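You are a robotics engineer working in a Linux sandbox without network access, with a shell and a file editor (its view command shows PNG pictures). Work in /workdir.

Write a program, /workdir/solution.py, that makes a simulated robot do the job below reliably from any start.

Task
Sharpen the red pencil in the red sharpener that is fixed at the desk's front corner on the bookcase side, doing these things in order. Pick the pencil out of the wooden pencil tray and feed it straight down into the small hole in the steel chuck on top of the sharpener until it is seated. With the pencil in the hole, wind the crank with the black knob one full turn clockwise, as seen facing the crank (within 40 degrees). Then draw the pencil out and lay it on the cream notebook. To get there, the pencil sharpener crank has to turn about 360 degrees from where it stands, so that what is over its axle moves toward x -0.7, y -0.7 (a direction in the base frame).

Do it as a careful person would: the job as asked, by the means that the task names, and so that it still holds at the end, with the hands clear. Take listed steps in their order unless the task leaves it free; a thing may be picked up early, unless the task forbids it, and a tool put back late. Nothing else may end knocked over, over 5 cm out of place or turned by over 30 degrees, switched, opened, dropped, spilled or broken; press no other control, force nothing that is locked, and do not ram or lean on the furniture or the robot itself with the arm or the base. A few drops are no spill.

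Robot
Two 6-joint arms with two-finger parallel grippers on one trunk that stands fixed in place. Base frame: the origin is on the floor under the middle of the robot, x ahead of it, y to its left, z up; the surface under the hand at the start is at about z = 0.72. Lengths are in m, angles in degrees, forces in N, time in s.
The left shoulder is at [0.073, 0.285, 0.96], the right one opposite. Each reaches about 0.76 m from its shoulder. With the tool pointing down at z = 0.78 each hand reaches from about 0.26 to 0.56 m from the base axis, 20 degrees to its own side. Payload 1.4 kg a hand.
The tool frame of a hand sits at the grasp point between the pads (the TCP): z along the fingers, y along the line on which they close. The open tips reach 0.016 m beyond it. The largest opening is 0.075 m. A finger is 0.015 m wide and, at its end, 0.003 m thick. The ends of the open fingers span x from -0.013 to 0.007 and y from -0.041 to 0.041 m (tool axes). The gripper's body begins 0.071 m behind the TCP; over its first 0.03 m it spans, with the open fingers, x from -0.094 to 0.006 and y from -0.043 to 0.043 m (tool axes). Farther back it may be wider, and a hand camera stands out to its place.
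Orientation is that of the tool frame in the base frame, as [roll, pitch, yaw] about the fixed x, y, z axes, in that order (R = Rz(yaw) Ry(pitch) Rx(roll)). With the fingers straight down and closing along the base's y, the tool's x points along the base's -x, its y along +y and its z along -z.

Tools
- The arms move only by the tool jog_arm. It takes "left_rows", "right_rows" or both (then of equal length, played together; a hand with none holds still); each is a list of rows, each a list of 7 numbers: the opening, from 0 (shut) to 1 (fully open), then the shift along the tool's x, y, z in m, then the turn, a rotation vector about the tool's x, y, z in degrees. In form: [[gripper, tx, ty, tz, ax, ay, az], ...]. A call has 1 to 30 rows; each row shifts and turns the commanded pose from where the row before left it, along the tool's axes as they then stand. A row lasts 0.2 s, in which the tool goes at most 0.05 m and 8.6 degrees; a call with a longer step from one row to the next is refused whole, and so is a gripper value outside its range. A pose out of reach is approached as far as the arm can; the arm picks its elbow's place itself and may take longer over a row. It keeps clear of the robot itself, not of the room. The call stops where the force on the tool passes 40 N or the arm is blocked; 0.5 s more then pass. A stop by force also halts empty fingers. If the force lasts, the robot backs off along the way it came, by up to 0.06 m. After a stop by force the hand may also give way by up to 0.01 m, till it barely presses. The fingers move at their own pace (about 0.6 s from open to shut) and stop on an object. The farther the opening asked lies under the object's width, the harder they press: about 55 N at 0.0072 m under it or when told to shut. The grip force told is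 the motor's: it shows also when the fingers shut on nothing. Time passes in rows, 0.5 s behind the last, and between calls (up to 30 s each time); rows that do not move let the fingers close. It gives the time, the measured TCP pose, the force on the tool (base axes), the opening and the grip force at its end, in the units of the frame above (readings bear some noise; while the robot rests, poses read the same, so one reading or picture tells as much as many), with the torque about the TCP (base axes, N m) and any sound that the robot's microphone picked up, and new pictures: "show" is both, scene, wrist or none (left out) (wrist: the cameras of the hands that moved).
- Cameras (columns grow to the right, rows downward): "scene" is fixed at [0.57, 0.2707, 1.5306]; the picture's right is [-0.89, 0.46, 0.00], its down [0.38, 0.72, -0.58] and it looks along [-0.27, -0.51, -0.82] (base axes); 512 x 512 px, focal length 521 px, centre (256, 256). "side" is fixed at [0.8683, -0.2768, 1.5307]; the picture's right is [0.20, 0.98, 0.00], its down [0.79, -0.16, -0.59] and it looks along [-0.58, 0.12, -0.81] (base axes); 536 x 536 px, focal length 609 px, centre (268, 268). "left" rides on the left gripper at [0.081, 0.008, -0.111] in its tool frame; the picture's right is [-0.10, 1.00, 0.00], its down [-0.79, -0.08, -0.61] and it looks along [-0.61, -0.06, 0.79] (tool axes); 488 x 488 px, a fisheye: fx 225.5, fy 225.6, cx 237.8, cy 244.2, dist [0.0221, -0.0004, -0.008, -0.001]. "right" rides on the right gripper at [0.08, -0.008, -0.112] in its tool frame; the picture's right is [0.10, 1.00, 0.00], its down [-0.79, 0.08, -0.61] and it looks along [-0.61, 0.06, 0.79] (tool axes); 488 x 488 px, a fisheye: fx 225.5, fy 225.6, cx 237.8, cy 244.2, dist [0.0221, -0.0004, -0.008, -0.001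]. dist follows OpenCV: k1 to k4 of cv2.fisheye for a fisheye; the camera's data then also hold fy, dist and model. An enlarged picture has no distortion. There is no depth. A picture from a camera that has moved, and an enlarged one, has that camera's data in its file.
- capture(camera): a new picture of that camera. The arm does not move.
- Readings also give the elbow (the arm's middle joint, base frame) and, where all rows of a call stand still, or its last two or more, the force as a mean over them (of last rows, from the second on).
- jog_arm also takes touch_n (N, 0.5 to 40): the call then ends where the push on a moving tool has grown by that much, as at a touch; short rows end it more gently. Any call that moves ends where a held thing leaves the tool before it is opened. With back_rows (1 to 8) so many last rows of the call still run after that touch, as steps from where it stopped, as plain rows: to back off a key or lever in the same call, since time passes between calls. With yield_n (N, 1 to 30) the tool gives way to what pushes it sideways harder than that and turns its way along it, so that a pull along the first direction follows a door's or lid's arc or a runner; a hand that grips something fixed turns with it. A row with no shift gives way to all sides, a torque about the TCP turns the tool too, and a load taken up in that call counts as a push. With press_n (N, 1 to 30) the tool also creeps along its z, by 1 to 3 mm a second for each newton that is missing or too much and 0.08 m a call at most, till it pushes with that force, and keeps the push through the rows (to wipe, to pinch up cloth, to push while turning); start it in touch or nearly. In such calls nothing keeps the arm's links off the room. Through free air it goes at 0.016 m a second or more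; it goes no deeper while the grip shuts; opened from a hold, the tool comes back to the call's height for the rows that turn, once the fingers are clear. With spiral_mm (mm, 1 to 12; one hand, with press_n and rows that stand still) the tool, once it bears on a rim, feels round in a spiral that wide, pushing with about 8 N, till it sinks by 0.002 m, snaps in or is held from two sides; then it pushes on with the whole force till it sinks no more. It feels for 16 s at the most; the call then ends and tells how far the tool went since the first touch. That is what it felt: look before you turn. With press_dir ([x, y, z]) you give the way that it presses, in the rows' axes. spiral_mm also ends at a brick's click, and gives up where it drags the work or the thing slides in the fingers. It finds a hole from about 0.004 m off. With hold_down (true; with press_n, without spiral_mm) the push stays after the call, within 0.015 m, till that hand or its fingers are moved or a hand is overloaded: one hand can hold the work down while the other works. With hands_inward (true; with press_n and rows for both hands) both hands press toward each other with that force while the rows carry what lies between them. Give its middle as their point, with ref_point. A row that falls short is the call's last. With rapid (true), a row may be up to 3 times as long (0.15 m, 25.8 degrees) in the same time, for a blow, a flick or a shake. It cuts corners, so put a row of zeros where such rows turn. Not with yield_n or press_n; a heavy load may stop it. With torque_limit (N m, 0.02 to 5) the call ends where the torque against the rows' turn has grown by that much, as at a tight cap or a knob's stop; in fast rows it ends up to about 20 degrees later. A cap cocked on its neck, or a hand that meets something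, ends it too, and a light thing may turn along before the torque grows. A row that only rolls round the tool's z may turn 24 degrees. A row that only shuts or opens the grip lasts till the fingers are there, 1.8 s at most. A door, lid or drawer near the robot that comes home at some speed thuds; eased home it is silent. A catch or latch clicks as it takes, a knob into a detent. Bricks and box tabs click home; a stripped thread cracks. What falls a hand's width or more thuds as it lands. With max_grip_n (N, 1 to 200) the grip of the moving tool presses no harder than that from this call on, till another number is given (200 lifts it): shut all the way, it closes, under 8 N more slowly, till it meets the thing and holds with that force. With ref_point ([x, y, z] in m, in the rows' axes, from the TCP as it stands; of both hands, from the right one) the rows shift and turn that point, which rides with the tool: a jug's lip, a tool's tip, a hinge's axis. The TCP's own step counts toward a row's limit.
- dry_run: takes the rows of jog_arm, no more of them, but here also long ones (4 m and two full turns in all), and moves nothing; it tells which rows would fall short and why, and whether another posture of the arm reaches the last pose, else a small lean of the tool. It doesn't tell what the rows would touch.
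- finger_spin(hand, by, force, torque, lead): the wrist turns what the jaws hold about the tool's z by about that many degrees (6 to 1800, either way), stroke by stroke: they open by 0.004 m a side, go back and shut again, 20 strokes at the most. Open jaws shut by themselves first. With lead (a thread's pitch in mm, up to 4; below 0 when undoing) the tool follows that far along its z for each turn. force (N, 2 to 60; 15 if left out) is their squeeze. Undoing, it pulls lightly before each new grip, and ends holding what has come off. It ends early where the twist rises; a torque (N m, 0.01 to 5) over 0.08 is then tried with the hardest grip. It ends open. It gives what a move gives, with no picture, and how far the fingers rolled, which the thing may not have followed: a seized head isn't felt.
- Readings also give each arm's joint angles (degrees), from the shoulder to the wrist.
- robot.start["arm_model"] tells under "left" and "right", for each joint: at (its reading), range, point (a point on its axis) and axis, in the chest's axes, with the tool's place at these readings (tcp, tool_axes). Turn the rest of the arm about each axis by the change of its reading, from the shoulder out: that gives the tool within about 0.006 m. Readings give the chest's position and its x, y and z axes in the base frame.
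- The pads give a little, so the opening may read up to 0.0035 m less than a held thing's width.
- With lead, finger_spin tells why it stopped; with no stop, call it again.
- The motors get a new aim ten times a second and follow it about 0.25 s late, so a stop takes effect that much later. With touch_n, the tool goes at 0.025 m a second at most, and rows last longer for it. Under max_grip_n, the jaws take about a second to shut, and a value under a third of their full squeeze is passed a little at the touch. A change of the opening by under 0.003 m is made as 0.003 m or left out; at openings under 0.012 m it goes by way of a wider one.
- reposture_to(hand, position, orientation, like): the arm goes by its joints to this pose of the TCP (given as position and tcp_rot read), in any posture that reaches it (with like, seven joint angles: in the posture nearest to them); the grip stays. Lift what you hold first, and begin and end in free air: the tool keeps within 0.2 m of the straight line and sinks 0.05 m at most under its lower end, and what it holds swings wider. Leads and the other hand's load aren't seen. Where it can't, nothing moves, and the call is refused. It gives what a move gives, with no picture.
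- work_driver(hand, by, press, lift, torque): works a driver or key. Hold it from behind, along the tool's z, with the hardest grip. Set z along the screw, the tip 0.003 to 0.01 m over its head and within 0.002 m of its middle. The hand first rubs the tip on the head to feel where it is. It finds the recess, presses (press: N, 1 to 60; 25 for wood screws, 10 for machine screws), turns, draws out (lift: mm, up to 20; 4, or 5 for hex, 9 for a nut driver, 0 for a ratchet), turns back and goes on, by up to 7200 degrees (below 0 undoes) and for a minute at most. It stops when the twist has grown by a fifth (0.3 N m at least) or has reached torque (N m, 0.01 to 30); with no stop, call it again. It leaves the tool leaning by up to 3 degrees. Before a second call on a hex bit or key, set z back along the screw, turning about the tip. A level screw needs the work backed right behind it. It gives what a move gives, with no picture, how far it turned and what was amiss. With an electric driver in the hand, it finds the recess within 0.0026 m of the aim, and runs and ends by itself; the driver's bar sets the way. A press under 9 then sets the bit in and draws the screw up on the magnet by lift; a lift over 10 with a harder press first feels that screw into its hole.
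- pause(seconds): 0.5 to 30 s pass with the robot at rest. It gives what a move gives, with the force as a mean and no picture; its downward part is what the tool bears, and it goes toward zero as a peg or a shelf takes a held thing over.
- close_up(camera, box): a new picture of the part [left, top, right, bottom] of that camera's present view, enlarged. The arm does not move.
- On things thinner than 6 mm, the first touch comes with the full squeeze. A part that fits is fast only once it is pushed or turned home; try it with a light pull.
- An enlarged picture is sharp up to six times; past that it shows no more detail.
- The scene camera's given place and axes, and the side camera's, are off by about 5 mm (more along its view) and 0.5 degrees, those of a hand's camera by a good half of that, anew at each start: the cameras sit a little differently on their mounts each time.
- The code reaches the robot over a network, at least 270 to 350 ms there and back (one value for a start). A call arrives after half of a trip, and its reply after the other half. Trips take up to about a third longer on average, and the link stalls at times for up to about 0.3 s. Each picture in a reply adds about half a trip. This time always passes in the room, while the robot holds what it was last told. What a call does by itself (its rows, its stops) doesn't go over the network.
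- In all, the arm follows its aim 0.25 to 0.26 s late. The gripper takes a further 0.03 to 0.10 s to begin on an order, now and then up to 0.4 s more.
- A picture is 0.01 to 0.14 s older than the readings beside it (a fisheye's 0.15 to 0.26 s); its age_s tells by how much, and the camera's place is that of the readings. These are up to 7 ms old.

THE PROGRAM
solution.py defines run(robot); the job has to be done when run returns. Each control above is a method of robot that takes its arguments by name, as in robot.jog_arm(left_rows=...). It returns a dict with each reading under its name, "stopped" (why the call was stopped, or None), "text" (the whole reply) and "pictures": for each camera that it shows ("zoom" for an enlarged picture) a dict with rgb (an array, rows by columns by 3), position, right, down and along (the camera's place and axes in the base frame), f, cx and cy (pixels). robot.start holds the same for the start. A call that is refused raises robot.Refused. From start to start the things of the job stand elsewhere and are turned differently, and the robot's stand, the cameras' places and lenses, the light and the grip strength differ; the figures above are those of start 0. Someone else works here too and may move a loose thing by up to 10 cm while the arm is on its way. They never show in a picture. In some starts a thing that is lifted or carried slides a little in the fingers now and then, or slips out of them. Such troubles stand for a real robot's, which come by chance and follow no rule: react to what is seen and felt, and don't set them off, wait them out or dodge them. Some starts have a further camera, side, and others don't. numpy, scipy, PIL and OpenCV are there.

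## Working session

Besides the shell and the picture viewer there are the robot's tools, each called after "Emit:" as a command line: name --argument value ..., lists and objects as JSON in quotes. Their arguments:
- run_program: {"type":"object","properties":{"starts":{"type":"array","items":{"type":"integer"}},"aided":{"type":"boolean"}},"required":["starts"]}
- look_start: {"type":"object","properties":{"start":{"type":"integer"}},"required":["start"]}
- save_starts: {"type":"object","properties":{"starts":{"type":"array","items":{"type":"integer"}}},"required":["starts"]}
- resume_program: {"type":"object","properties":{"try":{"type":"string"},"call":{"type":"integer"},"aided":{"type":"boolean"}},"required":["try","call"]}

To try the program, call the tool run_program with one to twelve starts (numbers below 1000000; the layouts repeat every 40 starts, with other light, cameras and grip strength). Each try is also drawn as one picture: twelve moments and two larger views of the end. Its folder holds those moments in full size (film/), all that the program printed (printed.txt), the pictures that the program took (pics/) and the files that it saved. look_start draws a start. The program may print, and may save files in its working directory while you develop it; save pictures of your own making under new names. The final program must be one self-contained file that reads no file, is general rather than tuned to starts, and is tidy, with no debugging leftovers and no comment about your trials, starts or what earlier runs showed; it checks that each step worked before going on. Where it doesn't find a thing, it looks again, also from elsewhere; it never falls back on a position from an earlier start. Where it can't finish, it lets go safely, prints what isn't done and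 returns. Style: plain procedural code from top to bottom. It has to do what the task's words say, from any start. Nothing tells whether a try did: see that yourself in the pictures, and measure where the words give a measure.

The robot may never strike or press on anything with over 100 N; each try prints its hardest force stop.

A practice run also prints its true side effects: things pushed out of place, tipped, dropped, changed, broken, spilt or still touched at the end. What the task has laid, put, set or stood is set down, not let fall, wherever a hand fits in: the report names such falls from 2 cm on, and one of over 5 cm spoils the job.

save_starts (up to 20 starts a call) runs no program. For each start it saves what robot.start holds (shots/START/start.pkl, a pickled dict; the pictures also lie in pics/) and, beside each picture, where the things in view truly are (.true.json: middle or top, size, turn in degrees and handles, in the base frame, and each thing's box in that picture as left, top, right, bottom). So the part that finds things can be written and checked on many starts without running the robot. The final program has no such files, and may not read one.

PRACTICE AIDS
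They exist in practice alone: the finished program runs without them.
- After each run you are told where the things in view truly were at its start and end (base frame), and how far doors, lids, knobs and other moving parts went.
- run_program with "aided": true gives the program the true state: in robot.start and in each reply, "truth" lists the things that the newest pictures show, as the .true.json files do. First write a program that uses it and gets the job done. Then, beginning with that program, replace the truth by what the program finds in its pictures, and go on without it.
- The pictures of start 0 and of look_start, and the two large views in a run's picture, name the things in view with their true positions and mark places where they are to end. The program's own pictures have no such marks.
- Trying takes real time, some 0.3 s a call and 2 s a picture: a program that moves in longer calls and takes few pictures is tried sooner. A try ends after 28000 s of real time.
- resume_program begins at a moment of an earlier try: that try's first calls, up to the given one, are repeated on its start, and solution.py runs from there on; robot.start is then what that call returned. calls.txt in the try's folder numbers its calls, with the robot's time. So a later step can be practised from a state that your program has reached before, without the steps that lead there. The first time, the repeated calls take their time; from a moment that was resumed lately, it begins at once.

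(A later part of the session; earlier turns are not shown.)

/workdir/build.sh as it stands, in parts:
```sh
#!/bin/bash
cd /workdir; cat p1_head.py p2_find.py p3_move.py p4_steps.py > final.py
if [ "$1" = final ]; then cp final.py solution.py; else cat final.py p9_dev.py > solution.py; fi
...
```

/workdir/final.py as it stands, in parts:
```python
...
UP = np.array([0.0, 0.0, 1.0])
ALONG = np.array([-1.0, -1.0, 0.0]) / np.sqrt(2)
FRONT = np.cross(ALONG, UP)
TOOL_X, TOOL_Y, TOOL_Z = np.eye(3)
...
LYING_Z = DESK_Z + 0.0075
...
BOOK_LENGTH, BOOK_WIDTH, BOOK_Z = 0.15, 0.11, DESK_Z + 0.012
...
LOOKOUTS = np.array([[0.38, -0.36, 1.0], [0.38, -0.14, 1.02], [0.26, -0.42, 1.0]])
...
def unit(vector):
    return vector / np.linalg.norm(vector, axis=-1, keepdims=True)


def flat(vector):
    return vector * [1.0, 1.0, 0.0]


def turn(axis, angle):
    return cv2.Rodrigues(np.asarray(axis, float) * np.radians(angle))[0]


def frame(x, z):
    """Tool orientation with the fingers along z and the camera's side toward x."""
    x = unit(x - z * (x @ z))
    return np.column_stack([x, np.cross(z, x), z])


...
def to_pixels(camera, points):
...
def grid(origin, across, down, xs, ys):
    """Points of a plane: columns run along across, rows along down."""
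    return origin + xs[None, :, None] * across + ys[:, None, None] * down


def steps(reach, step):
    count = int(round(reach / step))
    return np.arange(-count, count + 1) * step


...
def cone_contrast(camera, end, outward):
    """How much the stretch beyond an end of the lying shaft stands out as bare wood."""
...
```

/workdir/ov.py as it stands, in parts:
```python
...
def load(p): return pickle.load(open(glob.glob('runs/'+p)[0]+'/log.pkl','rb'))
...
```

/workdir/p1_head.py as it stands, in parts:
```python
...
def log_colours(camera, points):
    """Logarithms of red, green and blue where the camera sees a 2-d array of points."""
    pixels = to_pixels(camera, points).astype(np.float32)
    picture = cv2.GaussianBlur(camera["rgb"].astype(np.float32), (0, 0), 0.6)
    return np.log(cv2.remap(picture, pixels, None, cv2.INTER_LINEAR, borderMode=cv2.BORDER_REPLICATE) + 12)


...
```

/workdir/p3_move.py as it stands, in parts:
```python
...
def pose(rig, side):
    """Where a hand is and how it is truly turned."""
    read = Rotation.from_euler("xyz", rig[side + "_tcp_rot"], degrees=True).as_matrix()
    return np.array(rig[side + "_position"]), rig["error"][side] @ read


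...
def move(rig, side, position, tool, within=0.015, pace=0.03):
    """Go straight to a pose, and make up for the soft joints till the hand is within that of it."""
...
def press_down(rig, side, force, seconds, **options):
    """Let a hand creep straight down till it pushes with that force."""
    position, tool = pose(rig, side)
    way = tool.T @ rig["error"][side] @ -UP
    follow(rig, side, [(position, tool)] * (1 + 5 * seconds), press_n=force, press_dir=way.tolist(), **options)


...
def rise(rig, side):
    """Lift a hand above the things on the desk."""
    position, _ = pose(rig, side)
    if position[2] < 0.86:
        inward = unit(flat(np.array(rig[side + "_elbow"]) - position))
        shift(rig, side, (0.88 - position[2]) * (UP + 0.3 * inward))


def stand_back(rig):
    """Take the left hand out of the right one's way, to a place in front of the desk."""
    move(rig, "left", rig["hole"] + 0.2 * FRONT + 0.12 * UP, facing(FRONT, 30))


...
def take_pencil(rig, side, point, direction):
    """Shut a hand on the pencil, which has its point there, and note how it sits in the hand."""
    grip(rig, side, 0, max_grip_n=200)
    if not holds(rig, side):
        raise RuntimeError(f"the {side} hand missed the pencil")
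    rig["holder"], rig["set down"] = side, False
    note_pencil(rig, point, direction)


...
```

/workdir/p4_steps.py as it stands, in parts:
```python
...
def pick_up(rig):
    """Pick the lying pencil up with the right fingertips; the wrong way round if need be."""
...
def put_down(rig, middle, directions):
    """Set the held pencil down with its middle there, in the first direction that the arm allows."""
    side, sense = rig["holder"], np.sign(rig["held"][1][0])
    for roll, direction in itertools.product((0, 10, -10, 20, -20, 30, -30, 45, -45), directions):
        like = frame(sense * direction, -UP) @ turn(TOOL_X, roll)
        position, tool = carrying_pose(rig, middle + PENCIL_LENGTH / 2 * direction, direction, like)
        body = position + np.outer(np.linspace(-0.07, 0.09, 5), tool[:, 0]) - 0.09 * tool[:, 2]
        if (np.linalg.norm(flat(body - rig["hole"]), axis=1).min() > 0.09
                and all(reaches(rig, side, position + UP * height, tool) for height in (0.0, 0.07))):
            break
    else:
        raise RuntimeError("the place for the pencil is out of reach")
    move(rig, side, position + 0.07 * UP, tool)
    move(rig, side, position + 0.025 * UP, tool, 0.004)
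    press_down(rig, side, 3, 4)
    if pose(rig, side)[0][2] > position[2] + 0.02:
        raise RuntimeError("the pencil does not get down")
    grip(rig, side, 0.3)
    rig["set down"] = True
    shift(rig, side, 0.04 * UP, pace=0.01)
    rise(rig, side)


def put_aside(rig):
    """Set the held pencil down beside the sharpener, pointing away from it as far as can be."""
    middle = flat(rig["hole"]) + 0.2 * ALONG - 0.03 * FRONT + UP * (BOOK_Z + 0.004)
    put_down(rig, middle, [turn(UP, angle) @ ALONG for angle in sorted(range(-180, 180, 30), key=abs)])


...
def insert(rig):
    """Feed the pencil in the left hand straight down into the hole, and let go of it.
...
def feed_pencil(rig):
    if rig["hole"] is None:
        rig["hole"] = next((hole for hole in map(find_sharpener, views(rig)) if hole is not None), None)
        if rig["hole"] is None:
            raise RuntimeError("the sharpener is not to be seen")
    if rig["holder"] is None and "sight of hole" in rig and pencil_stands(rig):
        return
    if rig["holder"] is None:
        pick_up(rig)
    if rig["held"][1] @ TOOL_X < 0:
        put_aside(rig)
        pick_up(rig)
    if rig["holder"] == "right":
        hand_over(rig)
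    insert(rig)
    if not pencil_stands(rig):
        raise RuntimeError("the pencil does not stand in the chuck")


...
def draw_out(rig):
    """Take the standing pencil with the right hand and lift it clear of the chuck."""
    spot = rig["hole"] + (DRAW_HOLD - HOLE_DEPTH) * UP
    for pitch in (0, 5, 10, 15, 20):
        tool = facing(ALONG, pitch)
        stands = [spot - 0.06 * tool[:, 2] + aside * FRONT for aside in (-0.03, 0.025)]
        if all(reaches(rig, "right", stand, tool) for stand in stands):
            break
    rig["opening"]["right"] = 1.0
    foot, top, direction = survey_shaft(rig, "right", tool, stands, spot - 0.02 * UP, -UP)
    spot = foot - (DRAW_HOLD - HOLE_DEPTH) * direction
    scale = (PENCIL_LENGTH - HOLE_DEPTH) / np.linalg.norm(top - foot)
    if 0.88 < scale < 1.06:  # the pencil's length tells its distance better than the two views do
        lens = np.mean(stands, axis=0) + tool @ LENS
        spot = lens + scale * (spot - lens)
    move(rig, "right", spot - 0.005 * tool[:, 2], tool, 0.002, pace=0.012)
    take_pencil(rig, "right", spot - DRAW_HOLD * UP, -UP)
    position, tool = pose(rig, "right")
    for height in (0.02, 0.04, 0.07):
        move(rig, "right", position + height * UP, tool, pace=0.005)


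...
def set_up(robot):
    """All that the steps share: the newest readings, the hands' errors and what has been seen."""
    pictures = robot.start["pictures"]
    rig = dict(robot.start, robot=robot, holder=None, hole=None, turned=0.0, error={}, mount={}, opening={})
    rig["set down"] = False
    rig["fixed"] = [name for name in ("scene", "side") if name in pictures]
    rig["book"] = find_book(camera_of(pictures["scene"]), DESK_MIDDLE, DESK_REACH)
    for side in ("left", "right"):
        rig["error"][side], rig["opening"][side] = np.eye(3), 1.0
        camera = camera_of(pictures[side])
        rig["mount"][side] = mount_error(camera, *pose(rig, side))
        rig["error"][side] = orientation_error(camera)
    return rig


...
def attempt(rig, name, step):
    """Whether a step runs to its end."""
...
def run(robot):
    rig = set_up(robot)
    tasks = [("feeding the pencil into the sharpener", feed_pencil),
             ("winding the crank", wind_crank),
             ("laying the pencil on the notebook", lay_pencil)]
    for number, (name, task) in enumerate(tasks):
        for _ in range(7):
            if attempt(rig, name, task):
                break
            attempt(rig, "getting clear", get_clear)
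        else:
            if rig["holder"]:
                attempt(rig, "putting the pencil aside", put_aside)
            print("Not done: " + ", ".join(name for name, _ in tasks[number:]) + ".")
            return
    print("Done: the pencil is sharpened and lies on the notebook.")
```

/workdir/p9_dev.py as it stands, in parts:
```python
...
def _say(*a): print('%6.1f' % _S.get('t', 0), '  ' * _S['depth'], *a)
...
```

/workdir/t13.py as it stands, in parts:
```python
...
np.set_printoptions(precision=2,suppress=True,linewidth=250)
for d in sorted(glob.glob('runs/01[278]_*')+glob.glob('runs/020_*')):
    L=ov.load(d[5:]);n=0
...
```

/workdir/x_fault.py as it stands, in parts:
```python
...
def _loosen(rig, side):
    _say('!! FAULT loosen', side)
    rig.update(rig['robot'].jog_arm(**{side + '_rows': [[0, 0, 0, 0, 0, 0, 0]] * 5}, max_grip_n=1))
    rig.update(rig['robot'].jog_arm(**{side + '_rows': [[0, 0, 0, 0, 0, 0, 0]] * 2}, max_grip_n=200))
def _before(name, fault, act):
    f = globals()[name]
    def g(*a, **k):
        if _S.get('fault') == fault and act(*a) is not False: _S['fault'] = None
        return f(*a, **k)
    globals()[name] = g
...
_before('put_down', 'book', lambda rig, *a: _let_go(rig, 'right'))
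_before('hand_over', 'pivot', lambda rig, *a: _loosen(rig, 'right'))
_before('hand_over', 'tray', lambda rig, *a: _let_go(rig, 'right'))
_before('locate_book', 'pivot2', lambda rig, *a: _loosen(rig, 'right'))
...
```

```bash
cd /workdir && awk '/> hand_over/{f=1} f' runs/024_start3/printed.txt | cut -c1-250 | head -n 75
```

```text
 123.2  > hand_over
 126.4    move right [0.4379,-0.1825,0.9336] err [-3.  -0.8  1.9] 0.4deg n 2 F [-6.4, -2.6, -2.6] w 0.0064 q [ 14  12 104  38  75 -28] 
 126.4    look right E [ 1.4 -1.4 -1.1]
 130.6    move left [0.4688,-0.0498,0.9059] err [-0.3  3.6 -1. ] 0.9deg n 1 F [-7.3, 2.6, 2.5] w 0.0529 q [ 24  43 100 -19  40  73] 
 130.6    look left E [0.1 3.7 0.3]
 130.6    find_red_bar left ([0.4623,-0.1581,0.9321] [-0.71,-0.7042,-0.0088]) score 0.93 | centre=[0.456, -0.161, 0.926] yaw=118.0 tilt=89 foot_top_z=[0.921, 0.931]
 130.6    trace_shaft left [[0.401,-0.2187,0.9304],[0.5056,-0.1154,0.9338]] score 0.93 | centre=[0.456, -0.161, 0.926] yaw=118.0 tilt=89 foot_top_z=[0.921, 0.931]
 134.9    move left [0.4748,-0.077,0.9548] err [ 0.2 -0.3  3.4] 0.2deg n 3 F [0.7, -1.5, 1.1] w 0.0529 q [ 27  38  93 -12  45  76] 
 134.9    look left E [0.9 4.7 0.2]
 134.9    find_red_bar left ([0.4783,-0.1461,0.9308] [-0.7208,-0.692,-0.0396]) score 0.76 | centre=[0.456, -0.161, 0.926] yaw=118.0 tilt=89 foot_top_z=[0.921, 0.932]
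 134.9    trace_shaft left [[0.4014,-0.222,0.9294],[0.509,-0.1168,0.9327]] score 0.76 | centre=[0.456, -0.161, 0.926] yaw=118.0 tilt=89 foot_top_z=[0.921, 0.932]
 134.9    cross_sightings ([0.4011,-0.2196,0.9303] [0.5074,-0.1155,0.9337] [-0.7144,-0.6993,-0.0223]) 
 140.0    move left [0.4796,-0.1428,0.9328] err [ 1.3 -0.3  0.7] 0.5deg n 3 F [-3.3, 2.0, 1.6] w 0.0529 q [ 33  49  83 -15  51  79] 
 141.4    grip left 0 0.0062 58.7 [-4.0, 2.6, 2.5]
 141.4    take_pencil None held ([0.3953,-0.2253,0.9302] [-0.7144,-0.6993,-0.0223]) in tool ([0.1034,0.0021,0.0578] [0.8695,0.0003,0.4939]) | centre=[0.457, -0.161, 0.926] yaw=124.0 tilt=89 foot_top_z=[0.921, 0.931]
 142.6    grip right 0.4 0.0305 0.1 [-3.4, -0.8, -0.8]
 144.4    move right [0.4089,-0.2088,0.9956] err [ 1.2  2.2 -5.5] 0.9deg n 3 F [1.1, 0.3, -2.3] w 0.0305 q [ 11   5  98  52  74 -30] 
 144.4  > insert
 149.1    move left [0.5685,0.0242,1.0205] err [ 0.2  0.4 -0.5] 0.1deg n 2 F [7.4, -3.4, 0.0] w 0.005 q [ 24  26  85   6  72 -12] 
 151.3    move right [0.5213,-0.0571,0.993] err [-0.4 -2.4 13.5] 1.2deg n 1 F [-10.4, -4.3, -5.0] w 0.075 q [ 22  34  60  52  66 -31] 
 151.3    look right E [ 1.4 -0.6 -0.6]
 151.3    find_hole right [0.5885,0.0364,0.842] score 1.35 | top=[0.587, 0.035, 0.802] yaw=-135.0
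 154.3    move left [0.5876,0.0344,1.0055] err [ 0.7  0.1 -1.2] 0.1deg n 2 F [-5.2, 2.2, -1.8] w 0.005 q [ 22  30  83   4  70 -13] 
 154.3    look left E [0.1 4.2 0.1]
 154.3    find_red_bar right ([0.5834,0.0397,0.9807] [0.0096,-0.016,-0.9998]) score 1.00 | centre=[0.585, 0.044, 0.95] yaw=46.0 tilt=1 foot_top_z=[0.871, 1.028]
 154.3    trace_shaft right [[0.5854,0.0376,0.8873],[0.5742,0.0469,1.1599]] score 1.00 | centre=[0.585, 0.044, 0.95] yaw=46.0 tilt=1 foot_top_z=[0.871, 1.028]
 154.3    find_hole right [0.5885,0.0364,0.842] score 1.39 | top=[0.587, 0.035, 0.802] yaw=-135.0
 154.3    find_red_bar left ([0.5883,0.0342,0.9448] [0.0096,-0.016,-0.9998]) score 0.96 | centre=[0.585, 0.044, 0.95] yaw=46.0 tilt=1 foot_top_z=[0.871, 1.028]
 154.3    trace_shaft left [[0.5888,0.0333,0.8903],[0.588,0.0352,0.9993]] score 0.96 | centre=[0.585, 0.044, 0.95] yaw=46.0 tilt=1 foot_top_z=[0.871, 1.028]
 154.3    find_hole left [0.5936,0.0224,0.842] score 1.29 | top=[0.587, 0.035, 0.802] yaw=-135.0
 154.3    cross_sightings ([-0.0005,0.0059,0.042] [-0.0101,0.0192,0.3226] [0.0341,-0.0474,-0.9983]) 
 154.3    aim_pencil None held ([0.5937,0.0277,0.87] [0.0341,-0.0474,-0.9983]) in tool ([0.1139,-0.0004,0.0718] [0.8493,-0.0044,0.5279]) | centre=[0.585, 0.044, 0.95] yaw=46.0 tilt=1 foot_top_z=[0.871, 1.028]
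 158.1    move left [0.5929,0.0229,1.0116] err [ 1.  -0.3  2. ] 0.3deg n 2 F [-0.6, 0.9, 1.2] w 0.005 q [ 24  34  73  14  73 -13] miss(A,F,U) [-0.4 -1.5 37. ]
 158.1    look left E [0.1 4.2 0.6]
 158.1    find_red_bar right ([0.5905,0.0355,0.974] [0.002,-0.0031,-1.]) score 0.99 | centre=[0.591, 0.037, 0.96] yaw=46.0 tilt=2 foot_top_z=[0.881, 1.038]
 158.1    trace_shaft right [[0.5906,0.0353,0.896],[0.5846,0.0393,1.1174]] score 0.99 | centre=[0.591, 0.037, 0.96] yaw=46.0 tilt=2 foot_top_z=[0.881, 1.038]
 158.1    find_hole right [0.5888,0.0362,0.842] score 1.38 | top=[0.587, 0.035, 0.802] yaw=-135.0
 158.1    find_red_bar left ([0.5947,0.022,0.974] [0.002,-0.0031,-1.]) score 0.99 | centre=[0.591, 0.037, 0.96] yaw=46.0 tilt=2 foot_top_z=[0.881, 1.038]
 158.1    trace_shaft left [[0.5953,0.0221,0.894],[0.5952,0.0227,1.015]] score 0.99 | centre=[0.591, 0.037, 0.96] yaw=46.0 tilt=2 foot_top_z=[0.881, 1.038]
 158.1    find_hole left [0.5905,0.021,0.842] score 1.40 | top=[0.587, 0.035, 0.802] yaw=-135.0
 158.1    cross_sightings ([0.0038,0.0023,0.0519] [-0.0011,0.0086,0.2774] [0.0214,-0.0278,-0.9994]) 
 158.1    aim_pencil None held ([0.5945,0.0229,0.8799] [0.0214,-0.0278,-0.9994]) in tool ([0.1136,0.0001,0.0704] [0.8324,-0.0084,0.5541]) | centre=[0.591, 0.037, 0.96] yaw=46.0 tilt=2 foot_top_z=[0.881, 1.038]
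 161.8    move left [0.5927,0.017,1.0006] err [-0.4 -0.3 -2.5] 0.5deg n 2 F [1.6, -0.3, 0.2] w 0.005 q [ 25  35  72  15  74 -14] miss(A,F,U) [ 0.1  1.2 22.6]
 161.8    look left E [0.2 4.3 0.3]
 161.8    find_red_bar right ([0.5876,0.0371,0.9056] [-0.0658,0.0454,-0.9968]) score 0.97 | centre=[0.588, 0.033, 0.944] yaw=46.0 tilt=5 foot_top_z=[0.866, 1.023]
 161.8    trace_shaft right [[0.5876,0.0372,0.8776],[0.5908,0.0343,1.031]] score 0.97 | centre=[0.588, 0.033, 0.944] yaw=46.0 tilt=5 foot_top_z=[0.866, 1.023]
 161.8    find_hole right [0.5888,0.0362,0.842] score 1.40 | top=[0.587, 0.035, 0.802] yaw=-135.0
 161.8    find_red_bar left ([0.5887,0.02,0.9596] [0.0332,0.0454,-0.9984]) score 0.99 | centre=[0.588, 0.033, 0.944] yaw=46.0 tilt=5 foot_top_z=[0.866, 1.023]
 161.8    trace_shaft left [[0.5919,0.0241,0.8798],[0.5771,0.0065,1.1588]] score 0.99 | centre=[0.588, 0.033, 0.944] yaw=46.0 tilt=5 foot_top_z=[0.866, 1.023]
 161.8    find_hole left [0.5911,0.0207,0.842] score 1.37 | top=[0.587, 0.035, 0.802] yaw=-135.0
 161.8    cross_sightings ([0.0007,0.0041,0.0333] [-0.0069,-0.0247,0.3325] [0.0254,0.0959,-0.9951]) 
 161.8    aim_pencil None held ([0.5921,0.0262,0.8613] [0.0254,0.0959,-0.9951]) in tool ([0.1169,0.005,0.0714] [0.851,0.0741,0.5199]) | centre=[0.588, 0.033, 0.944] yaw=46.0 tilt=5 foot_top_z=[0.866, 1.023]
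 164.3    move left [0.591,0.0115,0.9951] err [0.  1.  2.9] 0.3deg n 1 F [1.2, -0.7, 2.7] w 0.005 q [ 25  36  72  15  75 -14] miss(A,F,U) [-1.2  0.7 19.2]
 165.3    move left [0.5904,0.0115,0.995] err [0.6 0.5 1.7] 0.1deg n 1 F [1.5, 0.3, 2.0] w 0.005 q [ 25  36  72  15  75 -14] miss(A,F,U) [-0.9  0.1 17.9]
 166.3    move left [0.5902,0.0115,0.9937] err [-0.2 -0.9 -1.4] 0.1deg n 1 F [1.3, 1.0, 0.9] w 0.005 q [ 26  36  73  14  75 -14] miss(A,F,U) [ 0.8  0.1 13.5]
 166.3    look left E [0.3 4.2 0.5]
 166.3    find_red_bar right ([0.5862,0.0322,0.8984] [0.0319,0.0981,-0.9947]) score 0.98 | centre=[0.586, 0.027, 0.939] yaw=45.0 tilt=5 foot_top_z=[0.86, 1.017]
 166.3    trace_shaft right [[0.5885,0.0341,0.87],[0.5771,0.0174,1.0705]] score 0.98 | centre=[0.586, 0.027, 0.939] yaw=45.0 tilt=5 foot_top_z=[0.86, 1.017]
 166.3    find_hole right [0.5888,0.0367,0.842] score 1.40 | top=[0.587, 0.035, 0.802] yaw=-135.0
 166.3    find_red_bar left ([0.5892,0.0124,0.9502] [0.0319,0.0981,-0.9947]) score 0.97 | centre=[0.586, 0.027, 0.939] yaw=45.0 tilt=5 foot_top_z=[0.86, 1.017]
 166.3    trace_shaft left [[0.59,0.0184,0.8744],[0.5804,-0.0095,1.1519]] score 0.97 | centre=[0.586, 0.027, 0.939] yaw=45.0 tilt=5 foot_top_z=[0.86, 1.017]
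 166.3    find_hole left [0.5913,0.021,0.842] score 1.35 | top=[0.587, 0.035, 0.802] yaw=-135.0
 166.3    cross_sightings ([-0.0005,-0.0029,0.0283] [-0.0151,-0.0241,0.3012] [0.0533,0.0772,-0.9956]) 
 166.3    aim_pencil None held ([0.5916,0.0191,0.8564] [0.0533,0.0772,-0.9956]) in tool ([0.1154,0.0047,0.0722] [0.835,0.0746,0.5451]) | centre=[0.586, 0.027, 0.939] yaw=45.0 tilt=5 foot_top_z=[0.86, 1.017]
 168.9    move left [0.5895,0.0127,0.9893] err [-0.8 -1.3 -2.8] 0.3deg n 1 F [1.6, -0.8, 1.3] w 0.005 q [ 25  36  74  13  75 -14] miss(A,F,U) [1.8 0.8 8.6]
 168.9    look left E [0.3 4.2 0.5]
 168.9    find_red_bar right ([0.584,0.0332,0.8925] [0.003,0.1057,-0.9944]) score 0.98 | centre=[0.584, 0.028, 0.933] yaw=45.0 tilt=5 foot_top_z=[0.854, 1.011]
 168.9    trace_shaft right [[0.5857,0.0353,0.8638],[0.5795,0.02,1.038]] score 0.98 | centre=[0.584, 0.028, 0.933] yaw=45.0 tilt=5 foot_top_z=[0.854, 1.011]
 168.9    find_hole right [0.5888,0.0367,0.842] score 1.40 | top=[0.587, 0.035, 0.802] yaw=-135.0
 168.9    find_red_bar left ([0.5873,0.0146,0.9454] [0.0484,0.0796,-0.9956]) score 0.97 | centre=[0.584, 0.028, 0.933] yaw=45.0 tilt=5 foot_top_z=[0.854, 1.011]
 168.9    trace_shaft left [[0.589,0.019,0.8678],[0.5756,-0.0031,1.1461]] score 0.97 | centre=[0.584, 0.028, 0.933] yaw=45.0 tilt=5 foot_top_z=[0.854, 1.011]
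 168.9    find_hole left [0.5926,0.0205,0.842] score 1.32 | top=[0.587, 0.035, 0.802] yaw=-135.0
 168.9    cross_sightings ([-0.0031,-0.0016,0.022] [-0.0141,-0.0279,0.3103] [0.0377,0.0909,-0.9951]) 
 168.9    aim_pencil None held ([0.59,0.0202,0.85] [0.0377,0.0909,-0.9951]) in tool ([0.1157,0.0049,0.0728] [0.8434,0.0749,0.5321]) | centre=[0.584, 0.028, 0.933] yaw=45.0 tilt=5 foot_top_z=[0.854, 1.011]
 171.4    move left [0.591,0.012,0.9835] err [-0.9  0.1  3.4] 0.3deg n 1 F [0.1, -0.7, 0.8] w 0.005 q [ 25  36  74  13  75 -14] miss(A,F,U) [0.3 0.4 8.4]
```

```bash
cd /workdir && sed -i 's/, borderMode=cv2.BORDER_REPLICATE) + 12)/) + 12)/' p1_head.py && grep -n "cv2.remap" p1_head.py && awk '/> hand_over/{exit} 1' runs/024_start3/printed.txt | grep -v "move right.*n 1 \|find_red_bar\|look right" | cut -c1-250 | head -n 70
```

```text
146:    return np.log(cv2.remap(picture, pixels, None, cv2.INTER_LINEAR) + 12)
FAULT PLAN book
   0.0  find_book None ([0.5205,-0.1604,0.732] [-0.9816,0.1908,0.]) score 0.94 | centre=[0.537, -0.159, 0.726] yaw=-102.0 tilt=0 foot_top_z=[0.72, 0.732]
   0.0  mount_error [-0.0002,-0.0015,0.003] 
   0.0  mount_error [-0.0018,-0.0015,-0.0025] 
   0.0  find_hole scene [0.5694,0.0263,0.842] score 1.01 | top=[0.587, 0.035, 0.802] yaw=-135.0
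   0.0  > pick_up
   2.1    grip right 1.0 0.075 0.1 [0.1, 0.3, 0.4]
   2.1    > locate_pencil
   2.1      trace_shaft scene [[0.5863,-0.3125,0.7275],[0.6858,-0.2125,0.7275]] score 0.93 | centre=[0.647, -0.266, 0.728] yaw=-135.0 tilt=90 foot_top_z=[0.724, 0.731]
   2.1      cone_contrast 1.643 
   2.1      cone_contrast 0.0523 
   7.5      move right [0.5401,-0.3589,0.89] err [-2.3 -2.7  4.3] 0.9deg n 2 F [-10.1, 2.8, -2.3] w 0.075 q [-11  42  68  56  67 -54] 
   7.5      trace_shaft right [[0.6042,-0.3056,0.7275],[0.7067,-0.2023,0.7275]] score 0.94 | centre=[0.647, -0.266, 0.728] yaw=-135.0 tilt=90 foot_top_z=[0.724, 0.731]
   7.5      cone_contrast 1.268 
   7.5      cone_contrast 0.01452 
  11.1    trace_shaft right [[0.606,-0.309,0.7275],[0.7834,-0.1088,0.7275]] score 0.99 | centre=[0.647, -0.266, 0.728] yaw=-135.0 tilt=90 foot_top_z=[0.724, 0.731]
  13.2    trace_shaft right [[0.6057,-0.3107,0.7275],[0.7509,-0.1448,0.7275]] score 0.97 | centre=[0.647, -0.266, 0.728] yaw=-135.0 tilt=90 foot_top_z=[0.724, 0.731]
  13.2    find_neighbour None 
  17.1    trace_shaft right [[0.6069,-0.3118,0.7275],[0.7653,-0.1268,0.7275]] score 0.96 | centre=[0.647, -0.266, 0.728] yaw=-135.0 tilt=90 foot_top_z=[0.724, 0.731]
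  21.2    trace_shaft right [[0.6069,-0.3113,0.7275],[0.7574,-0.1394,0.7275]] score 0.94 | centre=[0.647, -0.266, 0.728] yaw=-135.0 tilt=90 foot_top_z=[0.724, 0.731]
  25.2    trace_shaft right [[0.6068,-0.3107,0.7275],[0.7546,-0.1431,0.7275]] score 0.92 | centre=[0.647, -0.266, 0.728] yaw=-135.0 tilt=90 foot_top_z=[0.724, 0.731]
  33.2    press right (3 2) {} tcp [0.6289,-0.2879,0.7378] tip [0.6316,-0.2852,0.7215] F [-8.0, 0.3, 5.2] held  | centre=[0.647, -0.266, 0.728] yaw=-129.0 tilt=90 foot_top_z=[0.724, 0.731]
  34.5    grip right 0 0.0064 58.8 [-5.7, 0.7, 6.0]
  34.5    take_pencil None held ([0.5988,-0.3224,0.7245] [-0.6614,-0.75,-0.]) in tool ([0.0474,0.0012,-0.0127] [0.8574,0.0014,-0.5147]) | centre=[0.65, -0.267, 0.728] yaw=145.0 tilt=90 foot_top_z=[0.724, 0.731]
  38.3    !! stopped in row 4 (right hand): the held thing left the tool; the commanded pose is now the measured one 
Trouble with feeding the pencil into the sharpener: the pencil left the right hand.
  38.3  > get_clear
  39.5    grip right 0.23 0.0171 0.1 [-0.1, 0.1, 0.1]
  40.9    move right [0.6164,-0.3035,0.8128] err [ 2.7  0.7 -3.9] 0.4deg n 5 F [7.0, 0.6, -0.3] w 0.0171 q [ -3  63  49  49  68 -49] 
  44.0    move left [0.428,0.1677,0.962] err [ 0.9 -1.2  4.8] 0.2deg n 1 F [-1.5, -1.0, 2.7] w 0.075 q [  8  -6 133  -4  57 -21] 
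  44.0  > pick_up
  45.8    grip right 1.0 0.075 0.1 [-0.7, -0.2, -0.3]
  45.8    > locate_pencil
  45.8      trace_shaft scene [[0.2732,-0.2932,0.7275],[0.3608,-0.2516,0.7275]] score 0.55 | centre=[0.643, -0.276, 0.728] yaw=-131.0 tilt=90 foot_top_z=[0.724, 0.731]
  45.8      trace_shaft side [[0.5932,-0.3318,0.7275],[0.689,-0.2229,0.7275]] score 0.81 | centre=[0.643, -0.276, 0.728] yaw=-131.0 tilt=90 foot_top_z=[0.724, 0.731]
  45.8      cone_contrast 1.111 
  45.8      cone_contrast 0.05167 
  51.4      move right [0.5977,-0.3032,0.88] err [-2.  -0.  -4.6] 0.7deg n 2 F [-4.3, 0.8, -2.5] w 0.075 q [ -4  54  51  57  68 -49] 
  53.6      move right [0.5793,-0.3399,0.89] err [-2.6 -1.3 -1.5] 0.6deg n 2 F [-9.2, 0.7, -1.9] w 0.075 q [ -6  61  32  76  76 -50] 
  53.6      trace_shaft right [[0.6025,-0.3219,0.7275],[0.6984,-0.2132,0.7275]] score 0.94 | centre=[0.643, -0.276, 0.728] yaw=-131.0 tilt=90 foot_top_z=[0.724, 0.731]
  53.6      cone_contrast 1.585 
  53.6      cone_contrast 0.06662 
  57.8    move right [0.6225,-0.2992,0.7889] err [-0.   0.6 -2.8] 0.2deg n 2 F [7.1, -1.3, -0.8] w 0.0171 q [ -3  68  44  50  68 -49] 
  57.8    trace_shaft right [[0.6058,-0.3213,0.7275],[0.7704,-0.1124,0.7275]] score 0.97 | centre=[0.643, -0.276, 0.728] yaw=-131.0 tilt=90 foot_top_z=[0.724, 0.731]
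  59.8    trace_shaft right [[0.6055,-0.3212,0.7275],[0.7349,-0.1565,0.7275]] score 0.96 | centre=[0.643, -0.276, 0.728] yaw=-131.0 tilt=90 foot_top_z=[0.724, 0.731]
  59.8    find_neighbour 0.014 
  64.3    trace_shaft right [[0.6054,-0.3234,0.7275],[0.7356,-0.1548,0.7275]] score 0.95 | centre=[0.643, -0.276, 0.728] yaw=-131.0 tilt=90 foot_top_z=[0.724, 0.731]
  68.3    trace_shaft right [[0.6031,-0.3215,0.7275],[0.6741,-0.2394,0.7275]] score 0.93 | centre=[0.643, -0.276, 0.728] yaw=-131.0 tilt=90 foot_top_z=[0.724, 0.731]
  72.4    trace_shaft right [[0.6036,-0.3209,0.7275],[0.6476,-0.2703,0.7275]] score 0.86 | centre=[0.643, -0.276, 0.728] yaw=-131.0 tilt=90 foot_top_z=[0.724, 0.731]
  80.3    press right (3 2) {} tcp [0.6318,-0.3032,0.7383] tip [0.6341,-0.3002,0.722] F [-8.1, 0.5, 4.5] held  | centre=[0.643, -0.276, 0.728] yaw=-139.0 tilt=90 foot_top_z=[0.724, 0.731]
  82.3    press right (3 1) {} tcp [0.633,-0.3021,0.7379] tip [0.6354,-0.2991,0.7216] F [0.2, 0.5, 5.6] held  | centre=[0.641, -0.273, 0.728] yaw=-151.0 tilt=90 foot_top_z=[0.724, 0.731]
  85.3    move right [0.633,-0.3021,0.7679] err [-7.3  0.3 -6.8] 2.0deg n 2 F [-5.6, 1.0, -2.1] w 0.012 q [ -4  77  32  57  66 -53] 
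  87.9    move right [0.6242,-0.2974,0.7889] err [-0.6  0.4  2.7] 0.1deg n 2 F [-7.7, 0.8, -0.7] w 0.0171 q [ -3  70  39  54  67 -52] 
  87.9    trace_shaft right [[0.5952,-0.3116,0.7275],[0.6872,-0.2204,0.7275]] score 0.95 | centre=[0.639, -0.272, 0.728] yaw=-137.0 tilt=90 foot_top_z=[0.724, 0.731]
  90.8    move right [0.6167,-0.2902,0.7839] err [-0.7  0.6  0.1] 0.3deg n 2 F [13.1, -1.8, -2.6] w 0.0171 q [ -2  63  54  42  69 -44] 
  90.8    trace_shaft right [[0.5967,-0.3131,0.7275],[0.7815,-0.1203,0.7275]] score 0.99 | centre=[0.639, -0.272, 0.728] yaw=-137.0 tilt=90 foot_top_z=[0.724, 0.731]
  90.8    find_neighbour None 
  95.0    trace_shaft right [[0.5967,-0.314,0.7275],[0.7804,-0.1202,0.7275]] score 0.99 | centre=[0.639, -0.272, 0.728] yaw=-137.0 tilt=90 foot_top_z=[0.724, 0.731]
  99.1    trace_shaft right [[0.5966,-0.3146,0.7275],[0.7738,-0.1297,0.7275]] score 0.99 | centre=[0.639, -0.272, 0.728] yaw=-137.0 tilt=90 foot_top_z=[0.724, 0.731]
 103.2    trace_shaft right [[0.597,-0.3152,0.7275],[0.7803,-0.121,0.7275]] score 0.98 | centre=[0.639, -0.272, 0.728] yaw=-137.0 tilt=90 foot_top_z=[0.724, 0.731]
 107.2    trace_shaft right [[0.5965,-0.3157,0.7275],[0.7682,-0.1375,0.7275]] score 0.98 | centre=[0.639, -0.272, 0.728] yaw=-137.0 tilt=90 foot_top_z=[0.724, 0.731]
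 111.2    trace_shaft right [[0.5964,-0.3152,0.7275],[0.7648,-0.1449,0.7275]] score 0.98 | centre=[0.639, -0.272, 0.728] yaw=-137.0 tilt=90 foot_top_z=[0.724, 0.731]
 117.1    press right (3 2) {} tcp [0.618,-0.2942,0.7378] tip [0.6211,-0.2917,0.7215] F [-7.5, 0.7, 5.2] held  | centre=[0.639, -0.272, 0.728] yaw=-126.0 tilt=90 foot_top_z=[0.724, 0.731]
 118.3    grip right 0 0.0064 59.2 [-7.3, 0.4, 4.2]
 118.3    take_pencil None held ([0.5873,-0.3259,0.7245] [-0.7029,-0.7113,0.]) in tool ([0.0453,-0.0003,-0.0118] [0.8528,-0.0129,-0.522]) | centre=[0.64, -0.272, 0.728] yaw=136.0 tilt=90 foot_top_z=[0.724, 0.731]
 121.5    move right [0.6187,-0.294,0.7781] err [ 1.4 -0.2  1.7] 0.3deg n 3 F [4.0, 0.0, -1.7] w 0.0064 q [ -2  63  56  39  69 -44] 
```

```bash
cd /workdir && ls runs | tr '\n' ' '; echo; for d in runs/019* runs/020* runs/021*; do echo == $d; grep -v '^\.\.\.' $d/printed.txt | cut -c1-200 | head -n 9; done; grep -n "" runs/024_start3/calls.txt | sed -n 36,50p | cut -c1-220
```

```text
003_start6 004_start6 005_start6 006_start6 007_start6 008_start0 008_start6 009_start0 009_start1 009_start2 010_start0 010_start1 010_start2 011_start0 012_start0 012_start2 012_start3 012_start4 013_start3 014_start3 015_start3 016_start3 017_start10 017_start5 017_start6 017_start7 017_start8 017_start9 018_start11 018_start12 018_start13 018_start14 018_start15 018_start16 018_start17 018_start18 019_start17 020_start17 021_start17 022_start17 022_start19 022_start20 022_start21 022_start22 022_start23 023_start24 023_start25 023_start26 023_start27 023_start28 023_start29 024_start1 024_start2 024_start25 024_start3 024_start4 024_start5 
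== runs/019_start17
37.2 [ 0.6316 -0.2908  0.7829] 0.0065 56.9 [([0.646, -0.274, 0.769], 89, [0.763, 0.774])]
40.2 [ 0.63   -0.2907  0.7965] 0.0079 0.1 [([0.644, -0.274, 0.774], 103, [0.752, 0.796])]
43.2 [ 0.6269 -0.29    0.8087] 0.0054 57.4 [([0.642, -0.274, 0.786], 103, [0.764, 0.808])]
46.3 [ 0.6248 -0.2904  0.8203] 0.0054 57.1 [([0.639, -0.274, 0.797], 102, [0.776, 0.819])]
49.4 [ 0.6201 -0.2899  0.8315] 0.0054 56.8 [([0.635, -0.274, 0.808], 103, [0.786, 0.83])]
52.3 [ 0.6168 -0.2902  0.8456] 0.0054 57.1 [([0.632, -0.274, 0.823], 102, [0.801, 0.844])]
== runs/020_start17
 122.2  find_book None ([0.5327,-0.1553,0.732] [-0.7986,-0.6018,0.]) score 0.93 | 
 122.2  mount_error [-0.0068,0.0012,-0.0008] 
 122.2  mount_error [-0.0038,-0.0005,0.0023] 
 122.2  > get_clear
 124.0    grip right 0.23 0.0169 0.1 [-1.6, -1.3, 2.0]
 126.8    move right [0.6129,-0.3253,0.7801] err [-2.2  1.2 -2.2] 0.7deg n 3 F [13.8, -2.3, -2.5] w 0.0169 q [ -5  67  48  50  69 -52] 
 126.8  find_hole scene [0.5806,0.0343,0.842] score 1.27 | 
 126.8  > pick_up
 128.8    grip right 1.0 0.0749 0.1 [5.4, 0.0, -1.4]
== runs/021_start17
 122.2  find_book None ([0.5327,-0.1553,0.732] [-0.7986,-0.6018,0.]) score 0.93 | 
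 122.2  mount_error [-0.0068,0.0012,-0.0008] 
 122.2  mount_error [-0.0038,-0.0005,0.0023] 
 122.2  > get_clear
 123.9    grip right 0.23 0.0169 0.1 [-1.6, -1.2, 2.0]
 126.8    move right [0.6129,-0.3253,0.7801] err [-2.2  0.8 -1. ] 0.6deg n 3 F [-8.3, 0.9, -1.0] w 0.0169 q [ -5  67  48  50  69 -52] 
 126.8  > pick_up
 128.2    grip right 1.0 0.0749 0.1 [3.5, 0.4, -1.4]
 128.2    > locate_pencil
36:36 38.3 s jog_arm
37:37 39.5 s jog_arm
38:38 40.9 s jog_arm
39:39 44.0 s jog_arm
40:40 45.8 s jog_arm
41:41 46.1 s capture
42:42 47.7 s close_up
43:43 48.2 s capture
44:44 49.8 s close_up
45:45 51.4 s jog_arm
46:46 52.6 s jog_arm
47:47 53.6 s jog_arm
48:48 54.0 s capture
49:49 55.0 s close_up
50:50 56.8 s jog_arm
```

```bash
cd /workdir && for d in runs/0{12,17,18,22,23,24}_start*; do echo -n "${d#runs/} "; grep -m1 -A3 "press right (3 2)" $d/printed.txt | python3 -c "
import sys,re
t=sys.stdin.read()
tip=re.search(r'tip \[(.*?)\]',t); F=re.search(r' F (\[.*?\])',t); g=re.search(r'grip right 0 (\S+) (\S+)',t); h=re.search(r'in tool \(\[.*?\] \[(.*?)\]',t)
print(tip and tip.group(1), F and F.group(1), g and g.groups(), h and h.group(1), 'LEFT' if 'left the tool' in t else '')"; done
```

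```text
012_start0 None None None None 
012_start2 None None None None 
012_start3 None None None None 
012_start4 None None None None 
017_start10 None None None None 
017_start5 None None None None 
017_start6 None None None None 
017_start7 None None None None 
017_start8 None None None None 
017_start9 None None None None 
018_start11 None None None None 
018_start12 None None None None 
018_start13 None None None None 
018_start14 None None None None 
018_start15 None None None None 
018_start16 None None None None 
018_start17 None None None None 
018_start18 None None None None 
022_start17 0.6284,-0.2875,0.724 [-7.0, 0.3, 5.3] ('0.0065', '56.9') 0.876,-0.0101,-0.4822 
022_start19 0.6206,-0.3355,0.7271 [-8.4, -0.5, 6.2] ('0.0066', '55.1') 0.9377,-0.0008,-0.3474 
022_start20 0.5312,-0.3285,0.7236 [-5.8, 0.5, 6.1] ('0.0065', '55.6') 0.9399,-0.0089,-0.3414 
022_start21 0.5943,-0.326,0.7293 [-6.2, 1.1, 5.7] ('0.0066', '51.8') 0.9397,0.0045,-0.342 
022_start22 0.5376,-0.4003,0.7188 [-5.5, 0.9, 5.1] ('0.0064', '59.4') 0.9366,0.007,-0.3503 
022_start23 0.5619,-0.284,0.7205 [-3.7, 0.3, 5.6] ('0.0065', '59.8') 0.9399,-0.0029,-0.3416 
023_start24 0.5422,-0.2985,0.7233 [-1.9, 0.3, 5.6] ('0.0065', '49.7') 0.9317,-0.0049,-0.3631 
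023_start25 0.5336,-0.3036,0.7236 [-3.9, -0.3, 5.3] ('0.0064', '54.7') 0.9289,0.0008,-0.3703 
023_start26 0.5977,-0.3077,0.727 [-3.1, -0.5, 5.5] ('0.0064', '54.6') 0.9374,-0.0002,-0.3484 
023_start27 0.5851,-0.3821,0.7231 [-2.9, 1.0, 3.7] ('0.0064', '53.0') 0.9361,0.0025,-0.3518 
023_start28 0.544,-0.2967,0.7199 [-6.0, 1.2, 4.4] ('0.0064', '58.3') 0.9293,-0.0013,-0.3692 
023_start29 0.5506,-0.2905,0.7233 [-4.2, 0.7, 5.8] ('0.0065', '59.2') 0.9388,0.0057,-0.3445 
024_start1 0.5198,-0.3243,0.7229 [-3.1, -0.4, 6.5] ('0.0064', '58.3') 0.9374,0.0077,-0.3483 
024_start2 0.5675,-0.2772,0.7276 [-7.5, -0.2, 6.6] ('0.0064', '59.1') 0.9362,0.0028,-0.3514 
024_start25 0.5359,-0.3024,0.7235 [-2.6, -1.1, 6.0] ('0.0064', '55.0') 0.929,-0.0117,-0.3699 
024_start3 0.6316,-0.2852,0.7215 [-8.0, 0.3, 5.2] ('0.0064', '58.8') 0.8574,0.0014,-0.5147 LEFT
024_start4 0.5603,-0.2796,0.7235 [-7.9, 0.2, 5.9] ('0.0065', '54.2') 0.9389,-0.0086,-0.3441 
024_start5 0.5573,-0.3594,0.7269 [-0.6, -0.8, 6.6] ('0.0063', '59.6') 0.937,-0.0172,-0.3488 
```

```bash
cd /workdir && python3 - <<'EOF'
def sub(path, a, b, n=1):
    s=open(path).read(); assert s.count(a)==n, (path, a, s.count(a)); open(path,'w').write(s.replace(a,b))
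sub('p3_move.py', '''    rig["holder"], rig["set down"] = side, False
''', '''    rig["holder"], rig["set down"], rig["setbacks"] = side, False, 0
''')
sub('p4_steps.py', '''    press_down(rig, side, 3, 4)
    if pose(rig, side)[0][2] > position[2] + 0.02:
        raise RuntimeError("the pencil does not get down")
''', '''    for force in (3, 7):  # the firmer push levels a pencil that has turned in the fingers
        press_down(rig, side, force, 4)
        if pose(rig, side)[0][2] < position[2] + 0.02:
            break
    else:
        raise RuntimeError("the pencil does not get down")
''')
sub('p4_steps.py', '''    middle = flat(rig["hole"]) + 0.2 * ALONG - 0.03 * FRONT + UP * (BOOK_Z + 0.004)
    put_down(rig, middle, [turn(UP, angle) @ ALONG for angle in sorted(range(-180, 180, 30), key=abs)])
''', '''    if rig["holder"] == "left":
        rise(rig, "right")
        move(rig, "right", LOOKOUTS[0], frame(ALONG, -UP))
    middle = flat(rig["hole"]) + 0.2 * ALONG - 0.03 * FRONT + UP * (BOOK_Z + 0.004)
    put_down(rig, middle, [turn(UP, angle) @ ALONG for angle in sorted(range(-180, 180, 30), key=abs)])
    stand_back(rig)
''')
sub('p4_steps.py', '''    if rig["holder"] is None:
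        pick_up(rig)
    if rig["held"][1] @ TOOL_X < 0:
''', '''    if rig["holder"] and rig["setbacks"] > 1:  # the hold itself may be at fault
        put_aside(rig)
    if rig["holder"] is None:
        pick_up(rig)
    if rig["held"][1] @ TOOL_X < 0:
''')
sub('p4_steps.py', "for height in (0.02, 0.04, 0.07):", "for height in (0.02, 0.04, 0.07, 0.1):")
sub('p4_steps.py', '''holder=None, hole=None, turned=0.0, error={}, mount={}, opening={})
''', '''holder=None, hole=None, turned=0.0, setbacks=0,
               error={}, mount={}, opening={})
''')
sub('p4_steps.py', '''            attempt(rig, "getting clear", get_clear)
''', '''            rig["setbacks"] += 1
            attempt(rig, "getting clear", get_clear)
''')
sub('x_fault.py', '''_before('hand_over', 'pivot', lambda rig, *a: _loosen(rig, 'right'))
''', '''def _skew(rig, angle):
    _say('!! FAULT skew', angle); R = turn(TOOL_Y, angle); rig['held'] = (R @ rig['held'][0], R @ rig['held'][1])
for _a in (15, -15, 35, -35):
    _before('hand_over', f'skewA{_a}', lambda rig, *a, _a=_a: _skew(rig, _a))
    _before('insert', f'skewB{_a}', lambda rig, *a, _a=_a: _skew(rig, _a))
    _before('locate_book', f'skewC{_a}', lambda rig, *a, _a=_a: _skew(rig, _a))
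_before('insert', 'aside', lambda rig, *a: (_S.update(fault=None), rig.update(setbacks=5), (_ for _ in ()).throw(RuntimeError('FAULT'))))
''')
EOF
python3 - <<'EOF'
import sys; sys.path.insert(0,'/workdir')
import numpy as np, final as F
# which sign of skew equals "rear end dropped" for the pick hold / "point dropped" for the draw hold
d=np.array([0.94,0,-0.34])
for a in (15,-15): print(a, F.turn(F.TOOL_Y,a)@d)
EOF
awk '/FAULT let go/{f=1} f' runs/024_start1/printed.txt | grep -v "move right.*n 1 \|find_red_bar\|look right" | cut -c1-220 | head -n 32
```

```text
15 [ 0.8199718   0.         -0.57170468]
-15 [ 0.99596875  0.         -0.08512488]
  41.3    !! FAULT let go right
  43.7    !! None heard: thud
Trouble with feeding the pencil into the sharpener: the pencil left the right hand.
  45.0  > get_clear
  46.3    grip right 0.23 0.0169 0.0 [0.1, -1.0, -1.4]
  47.8    move right [0.4304,-0.1896,0.9721] err [-1.4  1.8 -2.1] 0.1deg n 4 F [-4.1, 0.2, -4.4] w 0.0169 q [ 15  17  87  58  79 -26] 
  50.9    move left [0.3405,0.1534,0.962] err [ 0.3 -0.1  0.6] 0.8deg n 1 F [4.3, -2.4, 3.3] w 0.0531 q [ 17 -24 143   9  66 -15] 
  50.9  > pick_up
  52.4    grip right 1.0 0.075 0.0 [-4.9, -0.8, -2.0]
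  52.4    > locate_pencil
  52.4      trace_shaft scene [[0.3983,-0.1966,0.7275],[0.5017,-0.0943,0.7275]] score 0.79 | centre=[0.456, -0.158, 0.736] yaw=-45.0 tilt=90 foot_top_z=[0.73, 0.741]
  52.4      cone_contrast 0.3355 
  52.4      cone_contrast 0.06912 
  56.1      move right [0.4584,-0.1372,0.89] err [ 1.4 -0.8  7.4] 1.2deg n 2 F [-10.5, -4.2, -2.1] w 0.075 q [ 23  50  53  78  88 -20] 
  56.1      trace_shaft right [[0.41,-0.2044,0.7275],[0.5145,-0.0968,0.7275]] score 0.97 | centre=[0.456, -0.158, 0.736] yaw=-45.0 tilt=90 foot_top_z=[0.73, 0.741]
  56.1      cone_contrast 0.2378 
  56.1      cone_contrast -0.03773 
  60.6    move right [0.4331,-0.1805,0.7892] err [-0.5  0.2 -0. ] 0.2deg n 2 F [3.2, 1.9, -1.3] w 0.0176 q [ 16  32 110  22  80 -25] 
  60.6    trace_shaft right [[0.4155,-0.2334,0.7275],[0.5939,-0.0443,0.7275]] score 0.99 | centre=[0.456, -0.189, 0.736] yaw=-43.0 tilt=90 foot_top_z=[0.73, 0.741]
Trouble with feeding the pencil into the sharpener: the pencil is no longer where it was.
  60.6  > get_clear
  63.0    grip left 0.9380000000000001 0.07 0.1 [1.5, -1.1, 1.9]
  64.5    move left [0.3155,0.1778,0.982] err [ 0.3 -0.2 -4.2] 0.4deg n 2 F [1.8, -2.7, 0.3] w 0.07 q [ 12 -33 143  19  61 -18] 
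  65.8    grip right 0.4646666666666667 0.0346 0.3 [3.2, 1.3, -0.9]
  67.3    move right [0.4224,-0.1897,0.8266] err [ 3.5  0.6 -0.4] 0.8deg n 2 F [4.5, 2.2, -2.5] w 0.0346 q [ 15  25 110  27  80 -26] 
  68.6    move left [0.3405,0.1534,0.962] err [-1.8  1.4  3.5] 0.5deg n 1 F [-2.1, 2.0, -0.1] w 0.07 q [ 16 -25 143  10  64 -16] 
  68.6  > pick_up
  69.9    grip right 1.0 0.0746 0.1 [1.1, 0.4, -0.7]
  69.9    > locate_pencil
  69.9      trace_shaft scene [[0.399,-0.2284,0.7275],[0.5015,-0.1216,0.7275]] score 0.76 | centre=[0.456, -0.189, 0.736] yaw=-43.0 tilt=90 foot_top_z=[0.73, 0.741]
  69.9      cone_contrast 0.6148 
  69.9      cone_contrast 0.1754 
```

```bash
cd /workdir && cat > t15.py <<'EOF'
import ov,glob,pickle,numpy as np,cv2
import final as F
from final import *
data=[]
for d in sorted(glob.glob('runs/01[278]_*')+glob.glob('runs/02[234]_*')):
    try: L=ov.load(d[5:])
    except Exception as e: continue
    for name,t,a,r,T in L:
        if name=='trace_shaft' and r is not None and abs(r[0][2]-LYING_Z)<1e-4 and 0.125<np.linalg.norm(r[0]-r[1])<0.165 and (a[0]['name']!='right' or a[0]['position'][2]>0.93):
            if d.startswith('runs/024') and a[0]['name']=='right' and t<50 and t>9: continue
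            data.append((d[5:],t,a[0],r))
pickle.dump(data,open('v/ends.pkl','wb'))
print(len(data))
tiles=[]
for k,(d,t,cam,ends) in enumerate(data):
    if cam['name']!='right' or t<50: continue
    dr=unit(ends[0]-ends[1]); row=[]
    for e,o in ((ends[0],dr),(ends[1],-dr)):
        P=grid(e+0.006*o,o,np.cross(UP,o),steps(0.016,0.00033),steps(0.011,0.00033))
        im=cv2.remap(cam['rgb'],to_pixels(cam,P).astype(np.float32),None,cv2.INTER_LINEAR)
        cv2.putText(im,'%d %.2f'%(k,cone_contrast(cam,e,o)),(1,10),0,0.35,(0,0,255)); row.append(im)
    tiles.append(np.pad(np.hstack(row),((1,1),(3,3),(0,0))))
while len(tiles)%6: tiles.append(0*tiles[0])
cv2.imwrite('v/a.png',np.vstack([np.hstack(tiles[i:i+6]) for i in range(0,len(tiles),6)])[...,::-1])
EOF
python3 t15.py
```

```text
122
```

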